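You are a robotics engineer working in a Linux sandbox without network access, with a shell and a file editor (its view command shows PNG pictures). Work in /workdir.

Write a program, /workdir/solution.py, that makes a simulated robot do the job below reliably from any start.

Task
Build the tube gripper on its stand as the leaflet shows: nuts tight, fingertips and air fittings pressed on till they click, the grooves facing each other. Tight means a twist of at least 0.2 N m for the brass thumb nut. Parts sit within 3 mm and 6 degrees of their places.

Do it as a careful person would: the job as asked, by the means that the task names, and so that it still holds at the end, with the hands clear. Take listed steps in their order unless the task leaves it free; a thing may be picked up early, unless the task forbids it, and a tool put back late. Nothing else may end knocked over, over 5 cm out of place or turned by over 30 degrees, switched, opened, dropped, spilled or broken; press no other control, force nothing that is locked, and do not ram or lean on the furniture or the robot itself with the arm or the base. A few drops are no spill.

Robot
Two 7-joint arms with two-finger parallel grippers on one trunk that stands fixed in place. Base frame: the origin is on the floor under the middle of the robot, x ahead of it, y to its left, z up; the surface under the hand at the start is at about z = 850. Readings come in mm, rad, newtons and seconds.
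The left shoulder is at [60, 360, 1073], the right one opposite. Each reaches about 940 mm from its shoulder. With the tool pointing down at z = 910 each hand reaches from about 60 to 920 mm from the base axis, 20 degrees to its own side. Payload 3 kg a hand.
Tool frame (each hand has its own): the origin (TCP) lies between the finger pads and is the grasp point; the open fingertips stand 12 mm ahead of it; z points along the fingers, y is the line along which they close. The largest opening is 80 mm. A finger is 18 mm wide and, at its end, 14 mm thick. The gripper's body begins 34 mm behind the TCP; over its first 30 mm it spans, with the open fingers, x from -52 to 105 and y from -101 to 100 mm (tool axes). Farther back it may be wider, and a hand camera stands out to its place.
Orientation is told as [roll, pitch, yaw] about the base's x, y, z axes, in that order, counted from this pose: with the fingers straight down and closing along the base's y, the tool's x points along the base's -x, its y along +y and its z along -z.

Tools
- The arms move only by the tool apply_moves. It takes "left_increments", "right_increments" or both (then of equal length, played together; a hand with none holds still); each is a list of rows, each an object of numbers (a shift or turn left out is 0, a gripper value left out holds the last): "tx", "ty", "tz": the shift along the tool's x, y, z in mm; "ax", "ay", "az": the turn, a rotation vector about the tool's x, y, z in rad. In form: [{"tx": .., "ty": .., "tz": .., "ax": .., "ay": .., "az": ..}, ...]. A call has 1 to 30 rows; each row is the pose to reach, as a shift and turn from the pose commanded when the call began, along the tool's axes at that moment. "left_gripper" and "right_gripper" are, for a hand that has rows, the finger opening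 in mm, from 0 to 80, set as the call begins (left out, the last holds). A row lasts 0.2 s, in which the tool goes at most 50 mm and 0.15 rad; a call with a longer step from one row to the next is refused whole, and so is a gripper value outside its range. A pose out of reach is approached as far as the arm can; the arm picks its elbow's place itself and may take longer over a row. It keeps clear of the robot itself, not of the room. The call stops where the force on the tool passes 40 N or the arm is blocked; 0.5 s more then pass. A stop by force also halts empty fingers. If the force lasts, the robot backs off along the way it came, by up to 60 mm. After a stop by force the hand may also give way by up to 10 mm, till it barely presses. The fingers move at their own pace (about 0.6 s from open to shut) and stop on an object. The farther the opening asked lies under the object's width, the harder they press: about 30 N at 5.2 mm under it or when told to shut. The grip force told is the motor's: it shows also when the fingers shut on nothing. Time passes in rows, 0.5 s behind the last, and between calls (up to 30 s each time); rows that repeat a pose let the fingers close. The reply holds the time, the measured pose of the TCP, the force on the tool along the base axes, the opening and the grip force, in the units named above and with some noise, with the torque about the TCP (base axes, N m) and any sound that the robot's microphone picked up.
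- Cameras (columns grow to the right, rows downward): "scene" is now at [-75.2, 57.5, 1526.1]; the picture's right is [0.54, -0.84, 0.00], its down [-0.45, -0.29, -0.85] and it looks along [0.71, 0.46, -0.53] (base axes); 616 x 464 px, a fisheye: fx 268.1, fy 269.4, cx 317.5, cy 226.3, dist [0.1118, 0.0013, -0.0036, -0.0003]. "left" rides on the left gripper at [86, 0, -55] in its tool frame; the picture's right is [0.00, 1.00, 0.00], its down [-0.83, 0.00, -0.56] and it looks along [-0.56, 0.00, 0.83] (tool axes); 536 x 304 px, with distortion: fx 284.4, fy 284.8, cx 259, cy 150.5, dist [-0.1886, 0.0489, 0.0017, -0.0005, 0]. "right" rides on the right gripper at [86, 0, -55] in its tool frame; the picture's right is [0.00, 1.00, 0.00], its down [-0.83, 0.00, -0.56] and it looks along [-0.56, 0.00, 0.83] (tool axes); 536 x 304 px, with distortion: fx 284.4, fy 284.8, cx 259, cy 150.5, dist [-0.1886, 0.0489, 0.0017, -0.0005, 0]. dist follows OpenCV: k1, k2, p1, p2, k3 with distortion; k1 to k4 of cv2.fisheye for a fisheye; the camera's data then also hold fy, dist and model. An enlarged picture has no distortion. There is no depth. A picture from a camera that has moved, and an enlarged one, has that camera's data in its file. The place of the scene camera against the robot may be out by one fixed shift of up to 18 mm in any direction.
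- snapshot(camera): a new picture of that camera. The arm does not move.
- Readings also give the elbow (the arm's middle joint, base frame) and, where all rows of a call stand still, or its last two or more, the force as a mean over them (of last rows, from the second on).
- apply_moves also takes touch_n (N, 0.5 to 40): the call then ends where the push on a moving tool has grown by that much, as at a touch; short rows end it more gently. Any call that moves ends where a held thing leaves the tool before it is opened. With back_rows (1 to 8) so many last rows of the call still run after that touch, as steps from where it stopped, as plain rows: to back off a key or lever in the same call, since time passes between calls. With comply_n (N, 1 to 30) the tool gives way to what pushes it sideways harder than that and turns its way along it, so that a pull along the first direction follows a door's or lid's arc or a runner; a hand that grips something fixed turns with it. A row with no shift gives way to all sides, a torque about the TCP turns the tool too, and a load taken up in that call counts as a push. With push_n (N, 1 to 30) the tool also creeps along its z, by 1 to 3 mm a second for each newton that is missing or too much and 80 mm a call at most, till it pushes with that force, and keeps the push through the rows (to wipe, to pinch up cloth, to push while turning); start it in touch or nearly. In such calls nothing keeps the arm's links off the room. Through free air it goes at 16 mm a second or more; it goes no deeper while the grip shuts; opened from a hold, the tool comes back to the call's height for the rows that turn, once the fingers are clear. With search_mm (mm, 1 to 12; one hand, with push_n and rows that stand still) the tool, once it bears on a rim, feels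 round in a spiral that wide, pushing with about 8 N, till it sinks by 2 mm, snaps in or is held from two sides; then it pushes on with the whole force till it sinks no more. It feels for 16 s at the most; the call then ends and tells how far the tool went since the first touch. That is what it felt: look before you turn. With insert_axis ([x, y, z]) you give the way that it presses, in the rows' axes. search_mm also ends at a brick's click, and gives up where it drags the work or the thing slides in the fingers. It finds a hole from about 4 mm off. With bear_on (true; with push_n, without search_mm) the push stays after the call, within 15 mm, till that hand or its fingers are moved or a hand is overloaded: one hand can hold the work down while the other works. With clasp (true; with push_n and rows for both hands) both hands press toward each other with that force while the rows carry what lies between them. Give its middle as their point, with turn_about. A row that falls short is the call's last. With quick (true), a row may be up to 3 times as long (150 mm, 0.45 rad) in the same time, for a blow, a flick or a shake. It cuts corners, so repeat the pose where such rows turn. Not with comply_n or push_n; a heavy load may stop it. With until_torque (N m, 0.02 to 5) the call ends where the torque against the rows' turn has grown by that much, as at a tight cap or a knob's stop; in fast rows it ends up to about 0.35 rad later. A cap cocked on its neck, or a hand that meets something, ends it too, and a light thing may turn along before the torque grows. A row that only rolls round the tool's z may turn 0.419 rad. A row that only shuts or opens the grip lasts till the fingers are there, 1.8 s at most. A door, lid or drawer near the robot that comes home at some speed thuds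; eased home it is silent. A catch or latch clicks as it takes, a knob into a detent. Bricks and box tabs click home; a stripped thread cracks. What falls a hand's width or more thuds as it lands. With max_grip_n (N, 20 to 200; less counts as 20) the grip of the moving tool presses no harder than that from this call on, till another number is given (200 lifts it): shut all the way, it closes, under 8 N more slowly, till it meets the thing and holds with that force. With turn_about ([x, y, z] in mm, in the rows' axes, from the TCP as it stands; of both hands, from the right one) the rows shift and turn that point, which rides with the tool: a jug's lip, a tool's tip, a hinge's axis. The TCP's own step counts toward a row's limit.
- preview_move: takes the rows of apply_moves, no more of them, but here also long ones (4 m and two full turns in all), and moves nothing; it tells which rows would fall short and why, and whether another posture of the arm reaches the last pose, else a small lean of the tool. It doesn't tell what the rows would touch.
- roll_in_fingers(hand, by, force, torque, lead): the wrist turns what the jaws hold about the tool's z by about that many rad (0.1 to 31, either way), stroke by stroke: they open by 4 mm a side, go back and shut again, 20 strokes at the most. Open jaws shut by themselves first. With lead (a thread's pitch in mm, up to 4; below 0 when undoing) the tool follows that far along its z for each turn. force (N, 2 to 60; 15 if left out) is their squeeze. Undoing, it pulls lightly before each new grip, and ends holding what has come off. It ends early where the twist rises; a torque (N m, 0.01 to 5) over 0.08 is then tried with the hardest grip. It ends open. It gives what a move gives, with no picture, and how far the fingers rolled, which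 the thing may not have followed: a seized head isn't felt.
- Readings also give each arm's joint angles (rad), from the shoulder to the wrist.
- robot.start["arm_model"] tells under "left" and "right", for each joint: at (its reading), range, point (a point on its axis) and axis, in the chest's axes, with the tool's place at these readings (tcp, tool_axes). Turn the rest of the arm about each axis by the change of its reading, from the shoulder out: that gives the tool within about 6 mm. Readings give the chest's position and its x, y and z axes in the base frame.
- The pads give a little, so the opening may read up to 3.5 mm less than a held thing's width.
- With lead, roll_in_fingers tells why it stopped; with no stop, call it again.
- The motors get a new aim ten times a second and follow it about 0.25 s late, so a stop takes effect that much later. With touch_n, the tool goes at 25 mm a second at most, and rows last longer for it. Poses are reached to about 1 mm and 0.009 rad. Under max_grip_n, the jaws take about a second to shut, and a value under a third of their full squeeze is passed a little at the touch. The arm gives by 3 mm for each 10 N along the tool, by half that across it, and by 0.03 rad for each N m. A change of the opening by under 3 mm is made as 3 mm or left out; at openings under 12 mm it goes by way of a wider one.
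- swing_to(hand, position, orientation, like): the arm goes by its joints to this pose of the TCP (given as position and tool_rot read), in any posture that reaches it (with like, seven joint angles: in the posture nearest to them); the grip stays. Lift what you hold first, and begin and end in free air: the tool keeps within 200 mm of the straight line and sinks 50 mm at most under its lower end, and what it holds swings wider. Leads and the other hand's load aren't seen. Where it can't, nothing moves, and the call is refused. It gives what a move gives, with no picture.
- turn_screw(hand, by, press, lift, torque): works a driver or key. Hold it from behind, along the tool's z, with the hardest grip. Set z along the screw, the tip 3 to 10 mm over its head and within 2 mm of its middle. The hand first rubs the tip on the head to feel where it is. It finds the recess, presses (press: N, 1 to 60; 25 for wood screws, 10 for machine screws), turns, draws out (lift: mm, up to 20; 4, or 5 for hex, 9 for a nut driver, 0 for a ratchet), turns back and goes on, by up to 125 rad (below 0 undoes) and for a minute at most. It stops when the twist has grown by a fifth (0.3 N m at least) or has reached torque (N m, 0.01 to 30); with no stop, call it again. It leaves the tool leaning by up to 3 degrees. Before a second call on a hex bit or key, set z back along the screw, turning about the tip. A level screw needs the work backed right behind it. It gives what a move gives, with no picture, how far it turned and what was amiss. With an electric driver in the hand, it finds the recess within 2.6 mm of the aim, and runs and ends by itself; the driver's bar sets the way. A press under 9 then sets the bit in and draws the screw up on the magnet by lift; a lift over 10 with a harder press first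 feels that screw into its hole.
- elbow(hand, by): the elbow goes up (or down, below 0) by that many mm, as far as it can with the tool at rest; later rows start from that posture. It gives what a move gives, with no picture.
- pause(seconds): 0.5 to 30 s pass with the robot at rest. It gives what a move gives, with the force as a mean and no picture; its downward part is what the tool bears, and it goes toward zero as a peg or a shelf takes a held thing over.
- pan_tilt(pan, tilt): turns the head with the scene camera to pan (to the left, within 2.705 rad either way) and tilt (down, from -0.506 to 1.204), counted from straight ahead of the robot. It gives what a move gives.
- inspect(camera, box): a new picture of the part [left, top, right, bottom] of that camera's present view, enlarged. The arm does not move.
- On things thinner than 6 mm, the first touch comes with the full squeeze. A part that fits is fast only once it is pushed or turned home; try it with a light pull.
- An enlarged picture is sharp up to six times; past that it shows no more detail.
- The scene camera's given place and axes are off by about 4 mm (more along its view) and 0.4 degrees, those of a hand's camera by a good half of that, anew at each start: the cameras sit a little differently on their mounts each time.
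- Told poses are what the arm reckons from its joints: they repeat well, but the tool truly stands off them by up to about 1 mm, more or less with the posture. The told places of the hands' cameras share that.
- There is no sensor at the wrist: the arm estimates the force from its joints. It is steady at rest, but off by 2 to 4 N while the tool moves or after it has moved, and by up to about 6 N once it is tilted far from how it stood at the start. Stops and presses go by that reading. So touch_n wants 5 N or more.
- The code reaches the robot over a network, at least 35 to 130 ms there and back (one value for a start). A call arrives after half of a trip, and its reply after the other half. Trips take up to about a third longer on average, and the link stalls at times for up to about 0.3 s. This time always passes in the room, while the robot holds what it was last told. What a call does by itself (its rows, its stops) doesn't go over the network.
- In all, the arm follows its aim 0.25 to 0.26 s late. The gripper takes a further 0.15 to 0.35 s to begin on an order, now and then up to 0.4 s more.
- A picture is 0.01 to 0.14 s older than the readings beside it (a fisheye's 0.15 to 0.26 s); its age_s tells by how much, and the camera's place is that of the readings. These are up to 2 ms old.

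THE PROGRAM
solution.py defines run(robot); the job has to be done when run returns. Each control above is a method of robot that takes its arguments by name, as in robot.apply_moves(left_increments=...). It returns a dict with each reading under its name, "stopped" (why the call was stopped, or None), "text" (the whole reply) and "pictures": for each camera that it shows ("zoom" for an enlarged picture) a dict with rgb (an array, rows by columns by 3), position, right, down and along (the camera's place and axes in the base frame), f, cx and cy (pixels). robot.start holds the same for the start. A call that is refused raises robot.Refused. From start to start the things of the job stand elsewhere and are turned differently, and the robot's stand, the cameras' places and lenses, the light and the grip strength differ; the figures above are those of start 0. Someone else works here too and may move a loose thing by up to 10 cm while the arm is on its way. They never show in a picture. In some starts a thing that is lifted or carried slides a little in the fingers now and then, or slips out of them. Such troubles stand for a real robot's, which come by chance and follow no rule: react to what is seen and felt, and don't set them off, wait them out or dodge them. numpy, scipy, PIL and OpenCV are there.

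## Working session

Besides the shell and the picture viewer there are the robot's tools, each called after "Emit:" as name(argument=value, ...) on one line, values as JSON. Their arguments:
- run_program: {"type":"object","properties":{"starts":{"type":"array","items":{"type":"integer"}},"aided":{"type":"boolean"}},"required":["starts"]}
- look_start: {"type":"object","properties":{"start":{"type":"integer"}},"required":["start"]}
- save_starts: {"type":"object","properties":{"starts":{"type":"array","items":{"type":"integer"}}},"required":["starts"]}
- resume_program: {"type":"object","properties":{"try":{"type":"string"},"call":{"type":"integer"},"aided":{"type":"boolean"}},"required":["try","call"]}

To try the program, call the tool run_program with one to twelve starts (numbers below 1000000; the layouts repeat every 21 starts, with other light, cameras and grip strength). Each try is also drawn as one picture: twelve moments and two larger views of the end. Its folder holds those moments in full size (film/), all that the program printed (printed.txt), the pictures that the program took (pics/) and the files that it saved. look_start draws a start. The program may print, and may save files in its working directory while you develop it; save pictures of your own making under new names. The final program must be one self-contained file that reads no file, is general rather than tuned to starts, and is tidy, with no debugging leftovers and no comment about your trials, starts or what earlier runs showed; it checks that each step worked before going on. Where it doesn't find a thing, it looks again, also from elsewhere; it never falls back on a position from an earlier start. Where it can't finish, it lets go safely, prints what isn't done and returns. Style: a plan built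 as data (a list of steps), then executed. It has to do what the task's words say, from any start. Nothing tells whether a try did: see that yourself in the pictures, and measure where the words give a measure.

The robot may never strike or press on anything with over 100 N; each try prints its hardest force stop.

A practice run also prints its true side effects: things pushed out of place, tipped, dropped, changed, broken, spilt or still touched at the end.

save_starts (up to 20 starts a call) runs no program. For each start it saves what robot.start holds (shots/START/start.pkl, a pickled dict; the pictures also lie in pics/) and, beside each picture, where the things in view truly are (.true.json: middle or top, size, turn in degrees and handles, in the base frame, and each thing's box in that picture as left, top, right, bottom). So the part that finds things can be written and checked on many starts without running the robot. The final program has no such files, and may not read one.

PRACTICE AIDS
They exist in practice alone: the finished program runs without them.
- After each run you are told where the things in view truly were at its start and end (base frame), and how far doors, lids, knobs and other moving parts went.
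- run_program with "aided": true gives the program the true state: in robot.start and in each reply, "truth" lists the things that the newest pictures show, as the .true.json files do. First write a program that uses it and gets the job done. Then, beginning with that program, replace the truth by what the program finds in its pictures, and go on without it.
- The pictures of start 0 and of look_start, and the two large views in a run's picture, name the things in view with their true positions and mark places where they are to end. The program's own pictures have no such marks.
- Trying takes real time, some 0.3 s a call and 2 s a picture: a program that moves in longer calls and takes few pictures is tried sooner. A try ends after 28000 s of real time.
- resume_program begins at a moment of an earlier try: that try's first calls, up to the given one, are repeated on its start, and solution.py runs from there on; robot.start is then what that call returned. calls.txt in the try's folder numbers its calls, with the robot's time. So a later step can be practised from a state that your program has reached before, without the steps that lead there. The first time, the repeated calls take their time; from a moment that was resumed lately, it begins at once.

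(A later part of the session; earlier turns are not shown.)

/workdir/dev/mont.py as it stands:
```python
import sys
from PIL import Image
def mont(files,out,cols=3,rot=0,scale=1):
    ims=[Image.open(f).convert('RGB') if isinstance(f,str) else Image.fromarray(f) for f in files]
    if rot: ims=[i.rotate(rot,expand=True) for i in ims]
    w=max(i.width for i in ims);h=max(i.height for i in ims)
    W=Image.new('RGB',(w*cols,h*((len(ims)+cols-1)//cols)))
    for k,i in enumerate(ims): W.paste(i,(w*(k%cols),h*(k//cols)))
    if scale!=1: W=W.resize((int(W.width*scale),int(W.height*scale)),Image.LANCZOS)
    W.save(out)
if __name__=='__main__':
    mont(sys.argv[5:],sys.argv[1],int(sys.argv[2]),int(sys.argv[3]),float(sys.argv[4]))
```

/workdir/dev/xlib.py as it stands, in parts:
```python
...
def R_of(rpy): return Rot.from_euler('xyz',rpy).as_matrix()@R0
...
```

View /tmp/a.png

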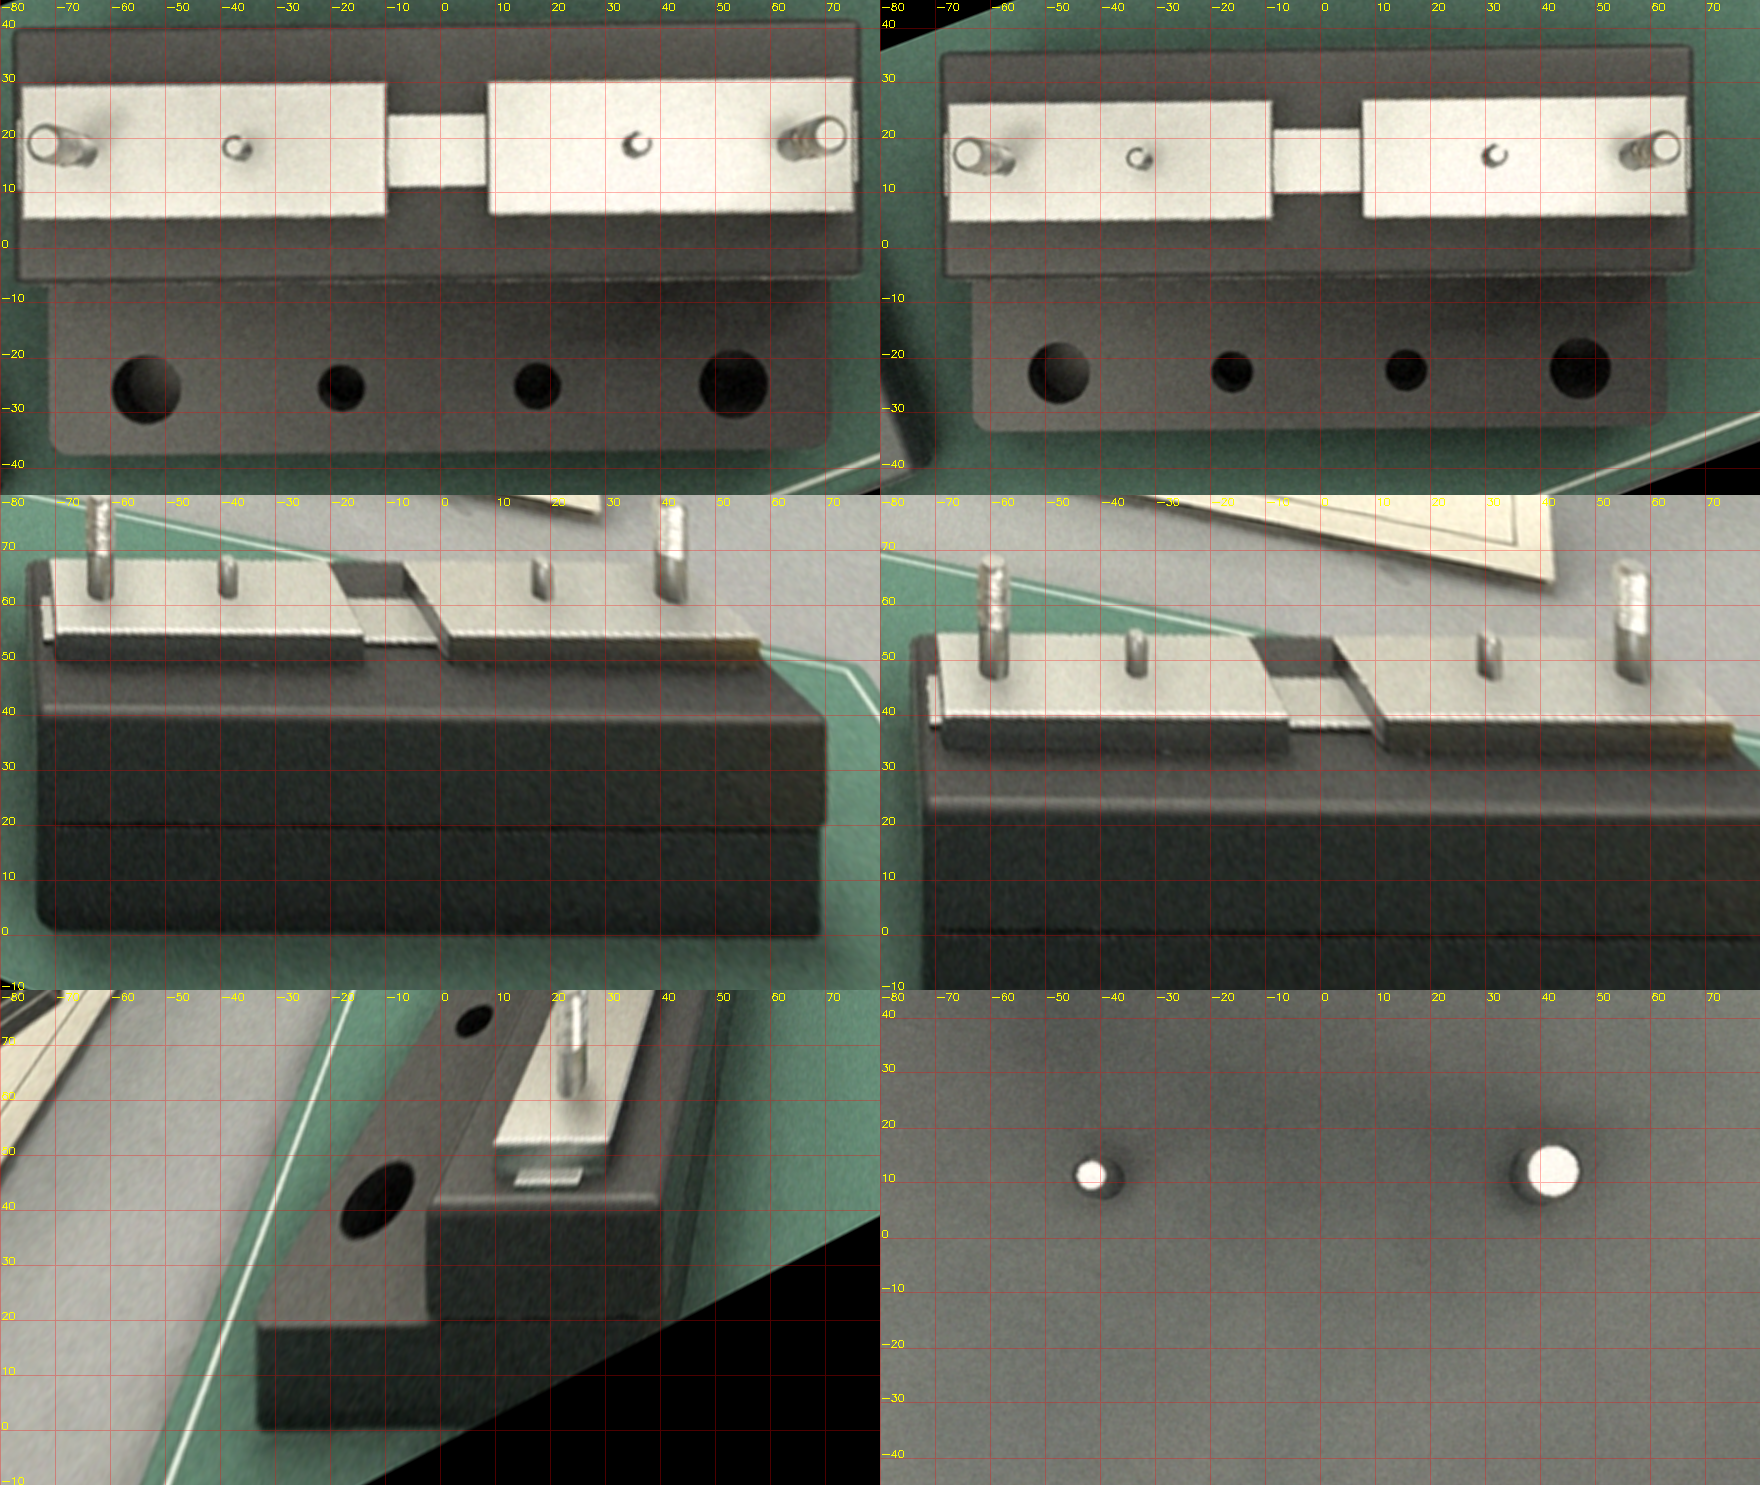

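```bash
cd /workdir; python3 -c "
import pickle,sys
sys.path.insert(0,'dev')
from xlib import *
np.set_printoptions(precision=3,suppress=True,linewidth=200)
for s in range(0,20,2):
    d=pickle.load(open(f'shots/{s}/start.pkl','rb'))
    for h in ('left','right'):
        p=d['pictures'][h]; R=R_of(d[h+'_tool_rot']); m=d['arm_model'][h]
        print(s,h,R.T@(p['position']-d[h+'_position']),R.T@p['along'],R.T@p['right'],p['f'],p['fy'],p['cx'],p['cy'],p['rgb'].shape, m['tool_axes'][0], np.array(m['tcp'])+d['chest position']-d[h+'_position'])
    p=d['pictures']['scene']; print('   ',p['f'],p['rgb'].shape,p['model'])
"
```

```text
0 left [ 85.51    0.7   -54.929] [-0.562 -0.001  0.827] [0.002 1.    0.002] 284.4 284.8 259.0 150.5 (304, 536, 3) [-1.0, -0.0006, 0.0024] [0.  0.1 0.1]
0 right [ 85.611   0.6   -55.429] [-0.563 -0.001  0.826] [0.    1.    0.001] 284.4 284.8 259.0 150.5 (304, 536, 3) [-1.0, 0.0007, 0.0017] [-0.1  0.   0.2]
    268.1 (464, 616, 3) fisheye
2 left [ 86.5   0.9 -54.9] [-0.562 -0.     0.827] [-0.001  1.     0.   ] 284.4 284.8 259.0 150.5 (304, 536, 3) [-1.0, 0.0001, 0.0004] [-0.3  0.   0. ]
2 right [ 85.9   0.7 -55.7] [-0.562 -0.     0.827] [-0.001  1.    -0.   ] 284.4 284.8 259.0 150.5 (304, 536, 3) [-1.0, 0.0001, 0.0003] [-0.1 -0.2  0. ]
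    268.1 (464, 616, 3) fisheye
4 left [ 86.2  -0.7 -54.7] [-0.563  0.001  0.826] [ 0.     1.    -0.002] 284.4 284.8 259.0 150.5 (304, 536, 3) [-1.0, -0.0005, -0.0006] [ 0.1 -0.1  0. ]
4 right [ 86.1  -0.1 -55.5] [-0.563 -0.     0.827] [-0.001  1.    -0.001] 284.4 284.8 259.0 150.5 (304, 536, 3) [-1.0, 0.0005, -0.0002] [0.2 0.  0.1]
    268.1 (464, 616, 3) fisheye
6 left [ 84.6   0.3 -55.1] [-0.562  0.     0.827] [0.001 1.    0.001] 284.4 284.8 259.0 150.5 (304, 536, 3) [-1.0, -0.0008, -0.0004] [ 0.1 -0.1  0.2]
6 right [ 85.311  -0.3   -55.629] [-0.563 -0.001  0.827] [0.001 1.    0.002] 284.4 284.8 259.0 150.5 (304, 536, 3) [-1.0, -0.0002, 0.0012] [-0.2 -0.2  0.1]
    268.1 (464, 616, 3) fisheye
8 left [ 86.502  -0.838 -55.398] [-0.561  0.     0.828] [ 0.001  1.    -0.   ] 284.4 284.8 259.0 150.5 (304, 536, 3) [-1.0, -0.0018, 0.0008] [0.  0.2 0. ]
8 right [ 86.188  -0.1   -55.872] [-0.561  0.001  0.828] [ 0.  1. -0.] 284.4 284.8 259.0 150.5 (304, 536, 3) [-1.0, 0.0001, -0.0011] [ 0.2  0.3 -0.1]
    268.1 (464, 616, 3) fisheye
10 left [ 84.688   0.459 -55.371] [-0.561 -0.     0.828] [-0.002  1.    -0.001] 284.4 284.8 259.0 150.5 (304, 536, 3) [-1.0, -0.0017, -0.0016] [ 0.  -0.3  0.1]
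10 right [ 85.311   0.03  -55.329] [-0.563  0.     0.827] [-0.  1. -0.] 284.4 284.8 259.0 150.5 (304, 536, 3) [-1.0, 0.0009, 0.0011] [ 0.  -0.2 -0.3]
    268.1 (464, 616, 3) fisheye
12 left [ 86.9  -0.2 -55. ] [-0.562 -0.001  0.827] [-0.002  1.    -0.   ] 284.4 284.8 259.0 150.5 (304, 536, 3) [-1.0, 0.0006, -0.0002] [-0.1  0.2  0.2]
12 right [ 85.855   0.36  -55.815] [-0.562 -0.001  0.827] [-0.001  1.     0.   ] 284.4 284.8 259.0 150.5 (304, 536, 3) [-1.0, -0.0022, 0.0012] [0.4 0.3 0.3]
    268.1 (464, 616, 3) fisheye
14 left [ 85.   -0.3 -55. ] [-0.562 -0.     0.827] [-0.  1.  0.] 284.4 284.8 259.0 150.5 (304, 536, 3) [-1.0, 0.0004, -0.0002] [-0.3  0.2 -0.2]
14 right [ 85.4  -0.6 -55.4] [-0.562  0.     0.827] [0.001 1.    0.   ] 284.4 284.8 259.0 150.5 (304, 536, 3) [-1.0, -0.0007, 0.0001] [ 0.   0.1 -0.2]
    268.1 (464, 616, 3) fisheye
16 left [ 86.4  -0.3 -55. ] [-0.562 -0.     0.827] [-0.  1.  0.] 284.4 284.8 259.0 150.5 (304, 536, 3) [-1.0, 0.0002, -0.0003] [-0.1  0.2 -0.2]
16 right [ 86.2  -0.1 -55.7] [-0.561 -0.001  0.828] [0.    1.    0.001] 284.4 284.8 259.0 150.5 (304, 536, 3) [-1.0, -0.0004, 0.0003] [ 0.1  0.1 -0.1]
    268.1 (464, 616, 3) fisheye
18 left [ 84.7  -0.4 -54.8] [-0.563 -0.002  0.826] [-0.     1.     0.002] 284.4 284.8 259.0 150.5 (304, 536, 3) [-1.0, 0.0003, -0.0007] [ 0.   0.1 -0.2]
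18 right [ 85.2  -0.6 -55.6] [-0.563 -0.002  0.827] [-0.     1.     0.002] 284.4 284.8 259.0 150.5 (304, 536, 3) [-1.0, 0.0004, 0.0] [0.1 0.  0.1]
    268.1 (464, 616, 3) fisheye
```

```bash
cd /workdir; python3 -c "
import pickle,sys
sys.path.insert(0,'dev')
from xlib import *
np.set_printoptions(precision=3,suppress=True,linewidth=200)
V=pickle.load(open('runs/005_start4/views.pkl','rb'))
for v in V[:30]:
    p=v['full']; R=R_of(v['rot']); z=v['zoom']
    print(v['yaw'],v['pitch'],R.T@(p['position']-v['pos']),R.T@p['along'],R.T@p['right'], z['position']-p['position'],(z['along']-p['along'])*1000)
"
```

```text
0 0.59 [ 86.338  -0.434 -54.333] [-0.563  0.001  0.827] [-0.     1.    -0.001] [0. 0. 0.] [0. 0. 0.]
0 0 [ 86.111  -0.464 -54.83 ] [-0.563  0.     0.827] [-0.001  1.    -0.001] [0. 0. 0.] [0. 0. 0.]
0 -0.4 [ 86.028  -0.289 -55.373] [-0.563 -0.     0.827] [-0.001  1.     0.   ] [0. 0. 0.] [0. 0. 0.]
-1.2 0 [ 85.338  -0.839 -54.934] [-0.562  0.     0.827] [ 0.001  1.    -0.   ] [0. 0. 0.] [0. 0. 0.]
1.2 0 [ 86.421   0.412 -55.027] [-0.563 -0.     0.826] [0.001 1.    0.001] [0. 0. 0.] [0. 0. 0.]
2.3 0 [ 85.301   0.714 -55.068] [-0.562 -0.001  0.827] [-0.     1.     0.001] [0.1 0.  0. ] [ 0.  -0.1  0. ]
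-1.57 -0.3 [ 84.982  -0.92  -54.864] [-0.562 -0.     0.827] [-0.  1. -0.] [0. 0. 0.] [0.1 0.  0. ]
0 0.59 [ 86.142  -0.632 -54.629] [-0.562  0.     0.827] [ 0.  1. -0.] [0. 0. 0.] [0. 0. 0.]
0 0 [ 86.509  -0.818 -55.228] [-0.562  0.001  0.827] [-0.001  1.    -0.002] [0. 0. 0.] [0. 0. 0.]
0 -0.4 [ 86.207  -0.39  -54.906] [-0.563 -0.     0.827] [-0.  1. -0.] [0. 0. 0.] [0. 0. 0.]
-1.2 0 [ 85.395  -1.094 -55.027] [-0.563  0.001  0.827] [ 0.     1.    -0.001] [ 0.  -0.1  0. ] [0. 0. 0.]
1.2 0 [ 86.439   0.471 -54.626] [-0.563 -0.     0.826] [-0.  1.  0.] [0. 0. 0.] [0. 0. 0.]
2.3 0 [ 85.331   0.808 -55.072] [-0.562 -0.001  0.827] [-0.001  1.     0.   ] [0. 0. 0.] [0. 0. 0.]
-1.57 -0.3 [ 85.389  -0.647 -54.569] [-0.562  0.     0.827] [-0.001  1.    -0.001] [0. 0. 0.] [0. 0. 0.]
0 0.59 [ 86.448  -0.458 -54.502] [-0.563  0.     0.827] [0.001 1.    0.   ] [0. 0. 0.] [0. 0. 0.]
0 0 [ 86.311  -0.341 -54.927] [-0.563  0.     0.826] [-0.  1. -0.] [0. 0. 0.] [0. 0. 0.]
0 -0.4 [ 86.047  -0.39  -55.162] [-0.562  0.     0.827] [-0.     1.    -0.001] [0. 0. 0.] [0. 0. 0.]
-1.2 0 [ 85.454  -0.943 -54.784] [-0.562  0.     0.827] [-0.001  1.    -0.001] [0. 0. 0.] [0. 0. 0.]
1.2 0 [ 86.735   0.46  -54.628] [-0.564  0.     0.826] [0. 1. 0.] [0. 0. 0.] [-0.1  0.1  0. ]
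2.3 0 [ 85.346   0.963 -54.926] [-0.563 -0.001  0.826] [-0.  1.  0.] [0. 0. 0.] [0.  0.1 0. ]
-1.57 -0.3 [ 85.152  -0.965 -54.808] [-0.562  0.001  0.827] [-0.     1.    -0.001] [0. 0. 0.] [0. 0. 0.]
0 0.59 [ 86.508  -0.633 -54.581] [-0.563  0.     0.827] [-0.  1. -0.] [0. 0. 0.] [0. 0. 0.]
0 0 [ 86.2  -0.4 -54.9] [-0.563  0.     0.827] [-0.001  1.    -0.001] [0. 0. 0.] [0. 0. 0.]
0 -0.4 [ 86.097  -0.31  -55.077] [-0.562 -0.001  0.827] [-0.001  1.     0.   ] [0. 0. 0.] [0.  0.1 0. ]
-1.2 0 [ 85.213  -0.907 -55.071] [-0.561 -0.001  0.828] [-0.001  1.     0.   ] [0. 0. 0.] [0. 0. 0.]
1.2 0 [ 86.367   0.31  -54.974] [-0.563  0.001  0.826] [ 0.     1.    -0.001] [0.  0.1 0. ] [0. 0. 0.]
2.3 0 [ 85.621   0.611 -54.828] [-0.563 -0.001  0.827] [-0.     1.     0.001] [0. 0. 0.] [-0.1  0.   0. ]
-1.57 -0.3 [ 85.158  -0.71  -54.821] [-0.563 -0.     0.827] [0.    1.    0.001] [0. 0. 0.] [0. 0. 0.]
0 -0.4 [ 86.192  -0.366 -55.33 ] [-0.563 -0.001  0.827] [-0.001  1.     0.001] [0. 0. 0.] [0.  0.  0.1]
-1.57 -0.3 [ 85.109  -0.989 -54.796] [-0.562 -0.     0.827] [-0.  1.  0.] [0. 0. 0.] [ 0.  -0.1  0. ]
```

```bash
mkdir -p /workdir/src; cd /workdir; df -h . | tail -1; cat > dev/v0.py <<'EOF'
"""first vision core, for measuring the parts"""
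import numpy as np, cv2
from scipy.spatial.transform import Rotation
from scipy.spatial import ConvexHull
def frame(p=(0,0,0),rot=(0,0,0)):
    T=np.eye(4); T[:3,:3]=Rotation.from_rotvec(rot).as_matrix(); T[:3,3]=p; return T
def inv(T): return np.linalg.inv(T)
def put(T,P): return np.asarray(P,float)@T[:3,:3].T+T[:3,3]
def unit(v): v=np.asarray(v,float); return v/np.maximum(np.linalg.norm(v,axis=-1,keepdims=True),1e-9)
class Shape:
    def __init__(s): s.P=[];s.Tn=[];s.cones=[];s.hulls=[];s.tag=[];s.cur=''
    def line(s,a,b,trim=1.0):
        a,b=np.array(a,float),np.array(b,float); L=np.linalg.norm(b-a); n=12
        t=np.linspace(trim/L,1-trim/L,n)[:,None]; s.P.append(a+t*(b-a)); s.Tn.append(np.tile((b-a)/L,(n,1))); s.tag+= [s.cur]*n
    def ring(s,x,y,z,r,n=32):
        a=np.arange(n)*2*np.pi/n; s.P.append(np.c_[x+r*np.cos(a),y+r*np.sin(a),np.full(n,z)]); s.Tn.append(np.c_[-np.sin(a),np.cos(a),0*a]); s.tag+=[s.cur]*n
    def solid(s,pts):
        e=ConvexHull(pts).equations; s.hulls.append(e[np.unique(e.round(4),axis=0,return_index=True)[1]])
    def prism(s,poly,z0,z1,top=True,bottom=True,sides=True,solid=True,trim=1.0):
        for a,b in zip(poly,poly[1:]+poly[:1]):
            if top: s.line((*a,z1),(*b,z1),trim)
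            if bottom: s.line((*a,z0),(*b,z0),trim)
            if sides: s.line((*a,z0),(*a,z1),min(trim,1))
        if solid: s.solid([(*a,z) for a in poly for z in (z0,z1)])
    def box(s,x0,x1,y0,y1,z0,z1,**k): s.prism([(x0,y0),(x1,y0),(x1,y1),(x0,y1)],z0,z1,**k)
    def rod(s,x,y,z0,r0,z1,r1=None,rings=(0,1),sil=True):
        r1=r0 if r1 is None else r1
        if 0 in rings: s.ring(x,y,z0,r0)
        if 1 in rings: s.ring(x,y,z1,r1)
        if sil: s.cones.append((x,y,z0,r0,z1,r1,s.cur))
        a=np.arange(16)*np.pi/8; s.solid([(x+r*np.cos(t),y+r*np.sin(t),z) for z,r in((z0,r0),(z1,r1)) for t in a])
    def samples(s,eye):
        P=list(s.P);T=list(s.Tn);tag=list(s.tag)
        for x,y,z0,r0,z1,r1,tg in s.cones:
            d=eye[:2]-(x,y); D=np.hypot(*d); c=(r0+(r1-r0)*(eye[2]-z0)/(z1-z0))/D
            for sg in (-1,1):
                a=np.arctan2(d[1],d[0])+sg*np.arccos(np.clip(c,-1,1)); u=np.array([np.cos(a),np.sin(a)])
                A=np.r_[(x,y)+r0*u,z0];B=np.r_[(x,y)+r1*u,z1]; t=np.linspace(.1,.9,10)[:,None]
                P.append(A+t*(B-A)-(0 if abs(c)<1 else np.r_[u,0]*2)); T.append(np.tile(unit(B-A),(10,1))); tag+=[tg]*10
        return np.vstack(P),np.vstack(T),np.array(tag)
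    def hidden(s,P,eye,eps=0.08):
        h=np.zeros(len(P),bool)
        for e in s.hulls:
            a=P@e[:,:3].T+e[:,3]+eps; b=eye@e[:,:3].T+e[:,3]+eps
            with np.errstate(all='ignore'): t=a/(a-b)
            t0=np.where(a>0,np.where(b<0,t,2),0).max(1); t1=np.where((b>0)&(a<=0),t,1).min(1)
            h|=t0<t1
        return h
class View:
    def __init__(s,p):
        s.T=np.eye(4); U,_,Vt=np.linalg.svd(np.c_[p['right'],p['down'],p['along']]); s.T[:3,:3]=U@Vt; s.T[:3,3]=p['position']
        s.f=p['f'];s.c=np.array([p['cx'],p['cy']]); s.rgb=p['rgb']; s.img=cv2.GaussianBlur(p['rgb'].astype(np.float32),(0,0),0.7)
def px(v,Pc,fs=1,dc=0): return v.f*fs*Pc[...,:2]/Pc[...,2:]+v.c+dc
def search(v,u,n,R):
    s=np.arange(-R-1,R+1.01,0.5); t=np.c_[-n[:,1],n[:,0]]
    prof=0
    for k in (-1.5,0,1.5):
        q=(u[:,None]+s[None,:,None]*n[:,None]+k*t[:,None]).astype(np.float32)
        prof=prof+cv2.remap(v.img,q[...,0],q[...,1],cv2.INTER_LINEAR,borderMode=cv2.BORDER_REPLICATE)/3
    g=np.linalg.norm(prof[:,2:]-prof[:,:-2],axis=2); s=s[1:-1]
    pk=(g[:,1:-1]>=g[:,:-2])&(g[:,1:-1]>g[:,2:])
    sc=np.where(pk,np.sqrt(g[:,1:-1])*np.exp(-0.5*(s[1:-1]/(0.6*R))**2),0); j=sc.argmax(1)+1; i=np.arange(len(u))
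    a,b,c=g[i,j-1],g[i,j],g[i,j+1]
    off=s[j]+0.25*(a-c)/np.minimum(a-2*b+c,-1e-6)
    return off,np.where(sc.max(1)>0,b,0)
def bundle(items,dims,free,cal,freecal,Rs=(14,10,7,5,4,3,3,3),draw=None,posew=None):
    """items: list of dict(make,T,views)"""
    for R in Rs:
        M=[]
        for it in items:
            sh=it['make'](dims); m=[]
            for v in it['views']:
                C=inv(v.T@frame(cal[:3],cal[3:6]))@it['T']; eye=inv(C)[:3,3]
                P,Tn,tag=sh.samples(eye); u=px(v,put(C,P),1+cal[6],cal[7:9]); d=unit(px(v,put(C,P+.1*Tn),1+cal[6],cal[7:9])-u); n=np.c_[-d[:,1],d[:,0]]
                ok=~sh.hidden(P,eye)&(u>4).all(1)&(u<np.array(v.rgb.shape[1::-1])-5).all(1)
                idx=np.nonzero(ok)[0]; off,g=search(v,u[idx],n[idx],R)
                w=np.clip((g-3)/12,0,1)
                m.append((idx,u[idx]+off[:,None]*n[idx],n[idx],w,tag[idx]))
            M.append(m)
        def res(x):
            D=dict(dims); 
            for k,dx in zip(free,x): D[k]+=dx
            c=cal.copy(); c[freecal]+=x[len(free):len(free)+len(freecal)]; o=len(free)+len(freecal); out=[]
            key=tuple(x[:len(free)])
            for j,(it,m) in enumerate(zip(items,M)):
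                if (j,key) not in cache: cache[j,key]=it['make'](D)
                sh=cache[j,key]; T=it['T']@frame(x[o+6*j:o+6*j+3],x[o+6*j+3:o+6*j+6])
                for v,(idx,t,n,w,_) in zip(it['views'],m):
                    C=inv(v.T@frame(c[:3],c[3:6]))@T; P=sh.samples(inv(C)[:3,3])[0][idx]
                    out.append(((px(v,put(C,P),1+c[6],c[7:9])-t)*n).sum(1))
            return np.concatenate(out)
        cache={}
        N=len(free)+len(freecal)+6*len(items); x=np.zeros(N); r=res(x); W=np.concatenate([a[3] for m in M for a in m])
        J=np.array([(res(x+1e-4*e)-r)/1e-4 for e in np.eye(N)]).T
        pri=np.r_[np.full(len(free),1.0),np.array([.3,.3,.3,100,100,100,100,.5,.5])[freecal],np.tile([.1,.1,.1,3,3,3],len(items))]
        for _ in range(6):
            w=W/(1+((r+J@x)/(0.2*R))**2); x=-np.linalg.solve((J.T*w)@J+np.diag(pri**2),(J.T*w)@r)
        for k,dx in zip(free,x): dims[k]+=dx
        cal[freecal]+=x[len(free):len(free)+len(freecal)]; o=len(free)+len(freecal)
        for j,it in enumerate(items): it['T']=it['T']@frame(x[o+6*j:o+6*j+3],x[o+6*j+3:o+6*j+6])
    rr=r+J@x; print('median res',np.median(np.abs(rr[W>.5])))
    return M
def overlay(it,dims,cal,scale=2):
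    sh=it['make'](dims); out=[]
    for v in it['views']:
        C=inv(v.T@frame(cal[:3],cal[3:6]))@it['T']; eye=inv(C)[:3,3]
        P,Tn,tag=sh.samples(eye); u=px(v,put(C,P),1+cal[6],cal[7:9])[~sh.hidden(P,eye)]
        im=cv2.resize(v.rgb,None,fx=scale,fy=scale,interpolation=cv2.INTER_CUBIC)
        for a in u: cv2.circle(im,tuple(np.round(((a+.5)*scale-.5)*16).astype(int).tolist()),16,(255,0,255),-1,cv2.LINE_AA,4)
        out.append(im)
    return out
EOF
cat > dev/models0.py <<'EOF'
from v0 import *
def stand(d):
    s=Shape(); s.box(-d['sL'],d['sL'],-d['sW'],d['sW'],0,d['sH'],sides=False,bottom=False,trim=5)
    for x,r,rt in ((-d['px'],d['pr1'],d['pt1']),(d['px'],d['pr2'],d['pt2'])):
        s.rod(x,d['py'],d['sH'],r,d['pz']-2,rings=()); s.rod(x,d['py'],d['pz']-2,r,d['pz'],rt,rings=(1,),sil=False)
    return s
def body(d):
    s=Shape(); s.box(-d['bL'],d['bL'],-d['bW'],d['bW'],0,d['bH'],sides=False,bottom=False,trim=5)
    s.box(-d['uL'],d['uL'],d['u0'],d['u1'],d['bH'],d['uH'],sides=False,bottom=False,trim=3)
    for g in (-1,1):
        a,b=sorted((g*d['j0'],g*d['j1'])); s.box(a,b,d['jy']-d['jW'],d['jy']+d['jW'],d['uH'],d['jH'],bottom=False,sides=False)
        s.rod(g*d['stx'],d['jy'],d['jH'],d['str'],d['stH']-1,rings=()); s.ring(g*d['stx'],d['jy'],d['stH'],d['stt'])
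        s.rod(g*d['dx'],d['jy'],d['jH'],d['dr'],d['dH']-.7,rings=()); s.ring(g*d['dx'],d['jy'],d['dH'],d['dt'])
        s.ring(g*d['h1'],d['hy'],d['bH'],d['h1r']); s.ring(g*d['h2'],d['hy'],d['bH'],d['h2r'])
        s.line((-7,d['jy']+g*d['rW'],d['rH']),(7,d['jy']+g*d['rW'],d['rH']))
    return s
def finger(d):
    s=Shape(); L=d['fL']; W=d['fW']
    s.solid([(x,y,z) for x in (0,L) for y in (-W,W) for z in (0,d['fH'])])
    for g in (-1,1):
        s.line((d['pT'],g*W,d['fH']),(L-2,g*W,d['fH'])); s.line((2,g*W,0),(L-2,g*W,0))
    s.line((L,-W+2,d['fH']),(L,W-2,d['fH'])); s.line((L,-W+2,0),(L,W-2,0)); s.line((0,-W+2,0),(0,W-2,0)); s.line((d['pT'],-W,d['fH']),(d['pT'],W,d['fH']))
    s.box(d['p0'],d['pT'],-d['pW'],d['pW'],d['fH'],d['pH'],bottom=False)
    s.box(d['t0'],d['t1'],-d['tW'],d['tW'],d['pH'],d['tH']-1.2,top=False,bottom=False)
    s.box(d['t0']+d['tc'],d['t1']-d['tc'],-d['tW']+d['tc'],d['tW']-d['tc'],d['tH']-1.2,d['tH'],bottom=False,sides=False,trim=.5)
    s.ring(d['f1'],0,d['fH'],d['f1r']); s.ring(d['f2'],0,d['fH'],d['f2r'])
    return s
def tip(d):
    s=Shape(); a,b,w=d['kL'],d['kW'],d['kv']
    s.prism([(-a,-b),(a,-b),(a,-w),(a-d['kd'],0),(a,w),(a,b),(-a,b)][::1],0,d['kH'],solid=False)
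    for g in (-1,1): s.solid([(x,g*y,z) for x,y in ((-a,-1),(-a,b),(a,b),(a,w),(a-d['kd']-1,-1)) for z in (0,d['kH'])])
    return s
def sensor(d):
    s=Shape(); s.rod(0,0,1.5,d['e0'],d['ez1'],rings=()); s.ring(0,0,d['ez0'],d['e0']); s.rod(0,0,d['ez1'],d['e1'],d['ez2']-1,rings=(0,)); s.rod(0,0,d['ez2'],d['e2'],43,rings=(1,))
    return s
def fitting(d):
    s=Shape(); s.rod(0,0,1.5,d['g0'],d['gz1'],rings=()); s.ring(0,0,0,d['gt']); s.rod(0,0,d['gz1'],d['g1'],d['gz2'],rings=(0,)); s.rod(0,0,d['gz3'],d['g2'],d['gH'])
    return s
def nut(d):
    s=Shape(); s.rod(0,0,d['nz'],d['nr'],16); s.ring(0,0,16,d['nh']); return s
dims=dict(sL=95,sW=57.5,sH=14,px=42,py=12,pr1=4,pr2=6,pt1=2.7,pt2=4.6,pz=30,
 bL=72,bW=38,bH=20,uL=72,u0=-4,u1=38,uH=42,j0=8,j1=69,jy=17,jW=11,jH=47,stx=58,str=3,stH=67,stt=2.2,dx=33,dr=2,dH=53,dt=1.4,h1=18,h2=54,hy=-25,h1r=4.25,h2r=6.25,rW=6,rH=44,
 fL=56,fW=9,fH=8,p0=0,pT=10,pW=9,pH=44,t0=2.5,t1=7.5,tW=5,tH=54,tc=1,f1=21,f2=46,f1r=2.3,f2r=3.3,
 kL=9.5,kW=10,kv=6,kd=6,kH=22,e0=6,ez0=3,ez1=21,e1=7,ez2=38,e2=4,g0=4,gt=2.8,gz1=10,g1=7,gz2=23,gz3=24,g2=6,gH=28,nz=4,nr=12.5,nh=3.2)
EOF
cat > dev/meas1.py <<'EOF'
import pickle,sys
from models0 import *
from mont import mont
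np.set_printoptions(precision=3,suppress=True,linewidth=200)
V=pickle.load(open('/workdir/runs/005_start4/views.pkl','rb'))
def item(name,make,off=(0,0,0),extra=np.eye(4)):
    vs=[v for v in V if v['t']['name']==name]; t=vs[0]['t']
    T=frame(t['centre'][:2]+[858],(0,0,np.radians(t['yaw'])))@extra@frame(off)
    return dict(make=make,T=T,views=[View(v['zoom']) for v in vs],name=name)
st=item('service stand',stand); bd=item('gripper body',body)
cal=np.zeros(9)
bundle([st,bd],dims,[],cal,[0,1,2,3,4,5],Rs=(12,8,6))
free='sW sH px py pr1 pr2 pt1 pt2 bL bW uL u0 u1 uH j0 j1 jy jW jH stx str stH stt dx dr dH dt h1 hy h1r h2r rW rH sL h2'.split()
bundle([st,bd],dims,free,cal,[0,1,2,3,4,5],Rs=(8,6,4,3,3,2.5))
print({k:round(float(dims[k]),2) for k in free}); print(cal, np.degrees(cal[3:6]))
for it in (st,bd): print(it['T'][:3,3],np.degrees(Rotation.from_matrix(it['T'][:3,:3]).as_euler('xyz')))
mont([overlay(bd,dims,cal,1.7)[k] for k in (0,1,3,5)]+overlay(st,dims,cal,1.7)[1:3],'/tmp/a.png',2,180)
pickle.dump((dims,cal),open('/tmp/dims1.pkl','wb'))
EOF
cd dev; time python3 meas1.py
```

```text
/dev/vda        252G  1.5G   80G   2% /
median res 0.6451242829778021
median res 0.2847841970241476
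{'sW': 57.01, 'sH': 16.28, 'px': 42.71, 'py': 12.23, 'pr1': 4.08, 'pr2': 6.14, 'pt1': 2.49, 'pt2': 4.52, 'bL': 73.06, 'bW': 38.22, 'uL': 71.9, 'u0': -5.52, 'u1': 37.9, 'uH': 40.47, 'j0': 8.64, 'j1': 68.77, 'jy': 16.5, 'jW': 11.01, 'jH': 48.14, 'stx': 59.0, 'str': 2.9, 'stH': 68.92, 'stt': 1.97, 'dx': 32.55, 'dr': 1.95, 'dH': 55.25, 'dt': 1.0, 'h1': 18.32, 'hy': -26.12, 'h1r': 4.26, 'h2r': 6.32, 'rW': 6.05, 'rH': 43.47, 'sL': 95.32, 'h2': 54.94}
[ 0.716 -0.864 -3.588 -0.003  0.001  0.002  0.     0.     0.   ] [-0.162  0.069  0.105]
[603.686  52.396 858.302] [  0.148   0.111 -90.485]
[647.702 242.596 856.852] [-0.1   -0.187 69.476]
real	0m5.441s
user	0m6.162s
sys	0m0.300s
```

View /tmp/a.png

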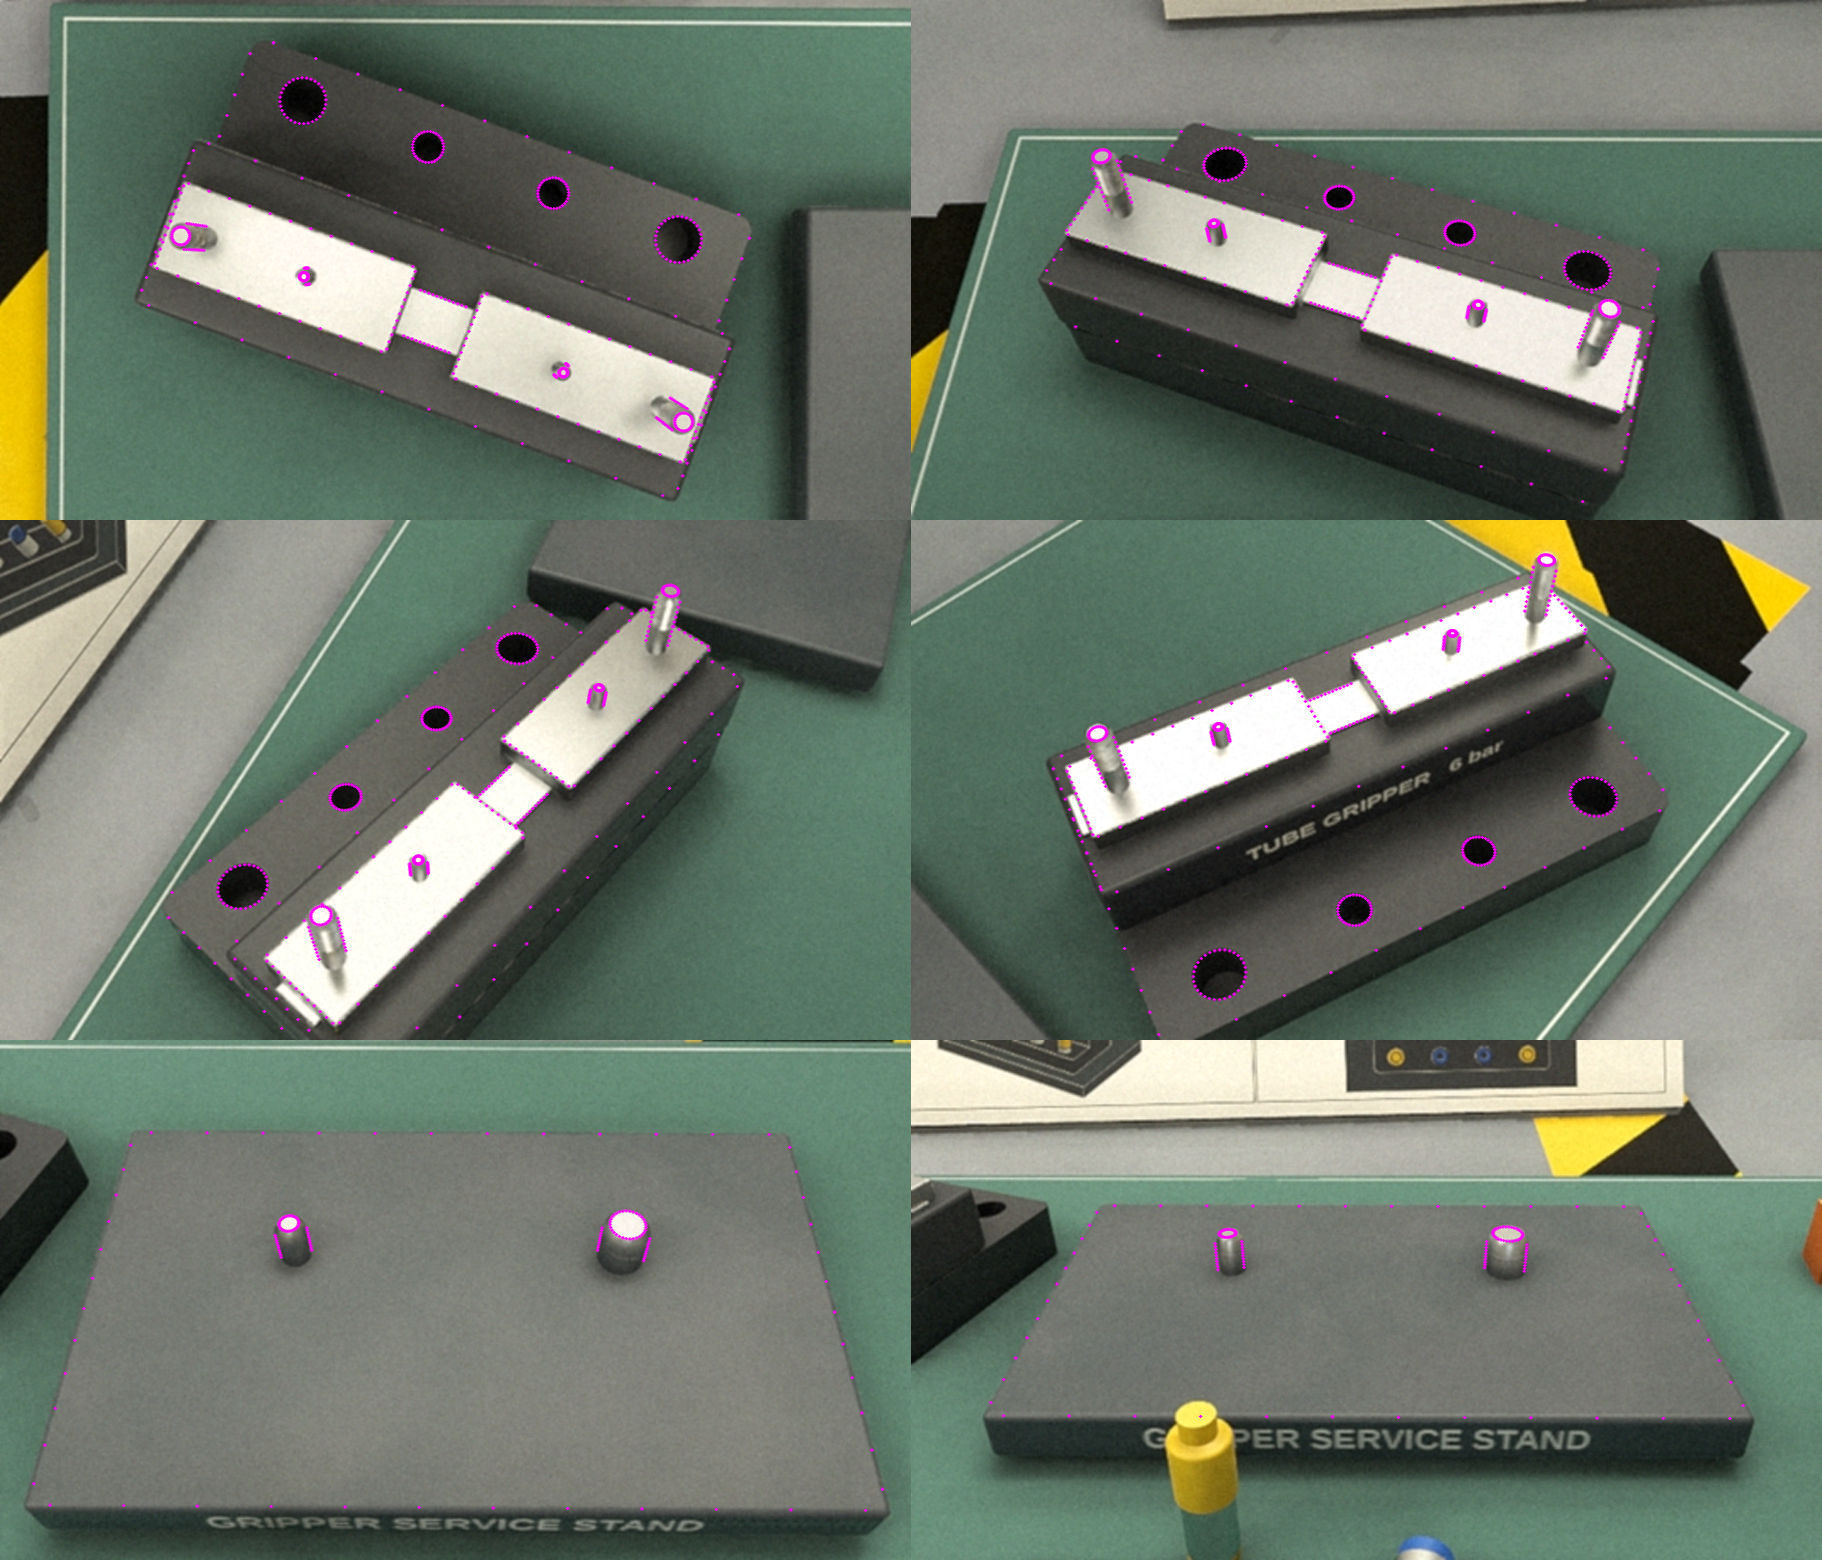

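```bash
cd /workdir/dev; cat > meas2.py <<'EOF'
import pickle,sys
from models0 import *
from mont import mont
np.set_printoptions(precision=3,suppress=True,linewidth=200)
V=pickle.load(open('/workdir/runs/005_start4/views.pkl','rb'))
def item(name,make,off=(0,0,0),extra=np.eye(4)):
    vs=[v for v in V if v['t']['name']==name]; t=vs[0]['t']
    T=frame(t['centre'][:2]+[858],(0,0,np.radians(t['yaw'])))@extra@frame(off)
    return dict(make=make,T=T,views=[View(v['zoom']) for v in vs],name=name)
dims.update(sH=16,sW=56.5,uL=71,u0=-5,u1=37,uH=40,j0=8.5,j1=67.6,jy=16,jH=47.5,dx=32,dH=54,dt=1,hy=-25.6,stt=2,rH=43)
st=item('service stand',stand); bd=item('gripper body',body)
cal=np.zeros(9)
bundle([st,bd],dims,[],cal,[0,1,2,3,4,5],Rs=(12,8,6))
free='sW sH py pr1 pr2 pt1 pt2 bL bW uL u0 u1 uH j0 j1 jy jW jH stx str stH stt dx dr dH dt h1 hy h1r h2r rW rH sL'.split()
bundle([st,bd],dims,free,cal,[0,1,2,3,4,5],Rs=(6,4,3,3,2.5))
print({k:round(float(dims[k]),2) for k in free}); print(cal, np.degrees(cal[3:6]))
fi=item('gripper finger',finger,(-28,0,0)); tp=item('grooved fingertip',tip,extra=frame(rot=(0,0,np.pi))); se=item('jaw sensor',sensor); nu=item('brass thumb nut',nut)
ft=item('air fitting',fitting); ft['T']=frame((499,43,865),(0,0,np.radians(-12)))@frame(rot=(0,np.pi/2,0))@frame((0,0,-14))
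its=[fi,tp,se,nu,ft]
bundle(its,dims,[],cal,[],Rs=(25,18,12,8))
free='fL fW fH pT pW pH t0 t1 tW tH tc f1 f2 f1r f2r p0 kL kW kv kd kH e0 ez0 ez1 e1 ez2 e2 g0 gt gz1 g1 gz2 gz3 g2 gH nz nr nh'.split()
bundle(its,dims,free,cal,[],Rs=(12,8,6,4,4,3))
print({k:round(float(dims[k]),2) for k in free})
for it in [st,bd]+its: print(it['T'][:3,3],np.degrees(Rotation.from_matrix(it['T'][:3,:3]).as_euler('xyz')))
o=lambda it,ks:[overlay(it,dims,cal,1.15)[k] for k in ks]
mont(o(fi,(0,1,2,4))+o(tp,(0,3))+o(se,(1,2))+o(nu,(0,))+o(ft,(0,1,4)),'/tmp/a.png',3,180)
pickle.dump((dims,cal),open('/tmp/dims2.pkl','wb'))
EOF
time python3 meas2.py
```

```text
median res 0.48697021768306675
median res 0.2827046497510798
{'sW': 56.07, 'sH': 16.49, 'py': 12.03, 'pr1': 4.01, 'pr2': 6.03, 'pt1': 2.45, 'pt2': 4.44, 'bL': 71.8, 'bW': 37.61, 'uL': 70.7, 'u0': -4.42, 'u1': 37.24, 'uH': 40.07, 'j0': 8.49, 'j1': 67.62, 'jy': 16.2, 'jW': 10.83, 'jH': 47.66, 'stx': 58.01, 'str': 2.85, 'stH': 68.09, 'stt': 1.94, 'dx': 32.0, 'dr': 1.92, 'dH': 54.53, 'dt': 0.95, 'h1': 18.01, 'hy': -25.72, 'h1r': 4.19, 'h2r': 6.22, 'rW': 5.95, 'rH': 43.07, 'sL': 93.83}
[ 0.659 -0.84   0.357 -0.003  0.001  0.001  0.     0.     0.   ] [-0.156  0.081  0.05 ]
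median res 1.3942580872615715
median res 0.6244700087553305
{'fL': 54.83, 'fW': 9.03, 'fH': 9.02, 'pT': 8.61, 'pW': 8.61, 'pH': 42.05, 't0': 1.32, 't1': 6.16, 'tW': 4.92, 'tH': 53.83, 'tc': 1.16, 'f1': 19.72, 'f2': 45.77, 'f1r': 2.29, 'f2r': 3.3, 'p0': -1.01, 'kL': 9.66, 'kW': 9.97, 'kv': 5.82, 'kd': 5.88, 'kH': 21.83, 'e0': 5.79, 'ez0': 1.02, 'ez1': 21.94, 'e1': 6.78, 'ez2': 38.0, 'e2': 4.0, 'g0': 4.01, 'gt': 3.03, 'gz1': 9.99, 'g1': 6.99, 'gz2': 23.0, 'gz3': 23.97, 'g2': 6.23, 'gH': 27.82, 'nz': 4.23, 'nr': 12.94, 'nh': 3.33}
[603.695  52.361 858.047] [  0.179   0.05  -90.443]
[647.653 242.602 857.099] [-0.08  -0.183 69.533]
[469.945 -40.798 858.33 ] [  0.174   0.103 -77.78 ]
[ 641.885 -108.434  858.329] [ -0.007   0.36  -98.488]
[516.992  87.031 858.173] [-0.219  0.045  4.023]
[ 685.92  -214.874  858.933] [  0.255  -1.422 176.898]
[484.799  45.814 865.086] [ -96.881   85.881 -109.274]
real	0m9.980s
user	0m11.840s
sys	0m0.235s
```

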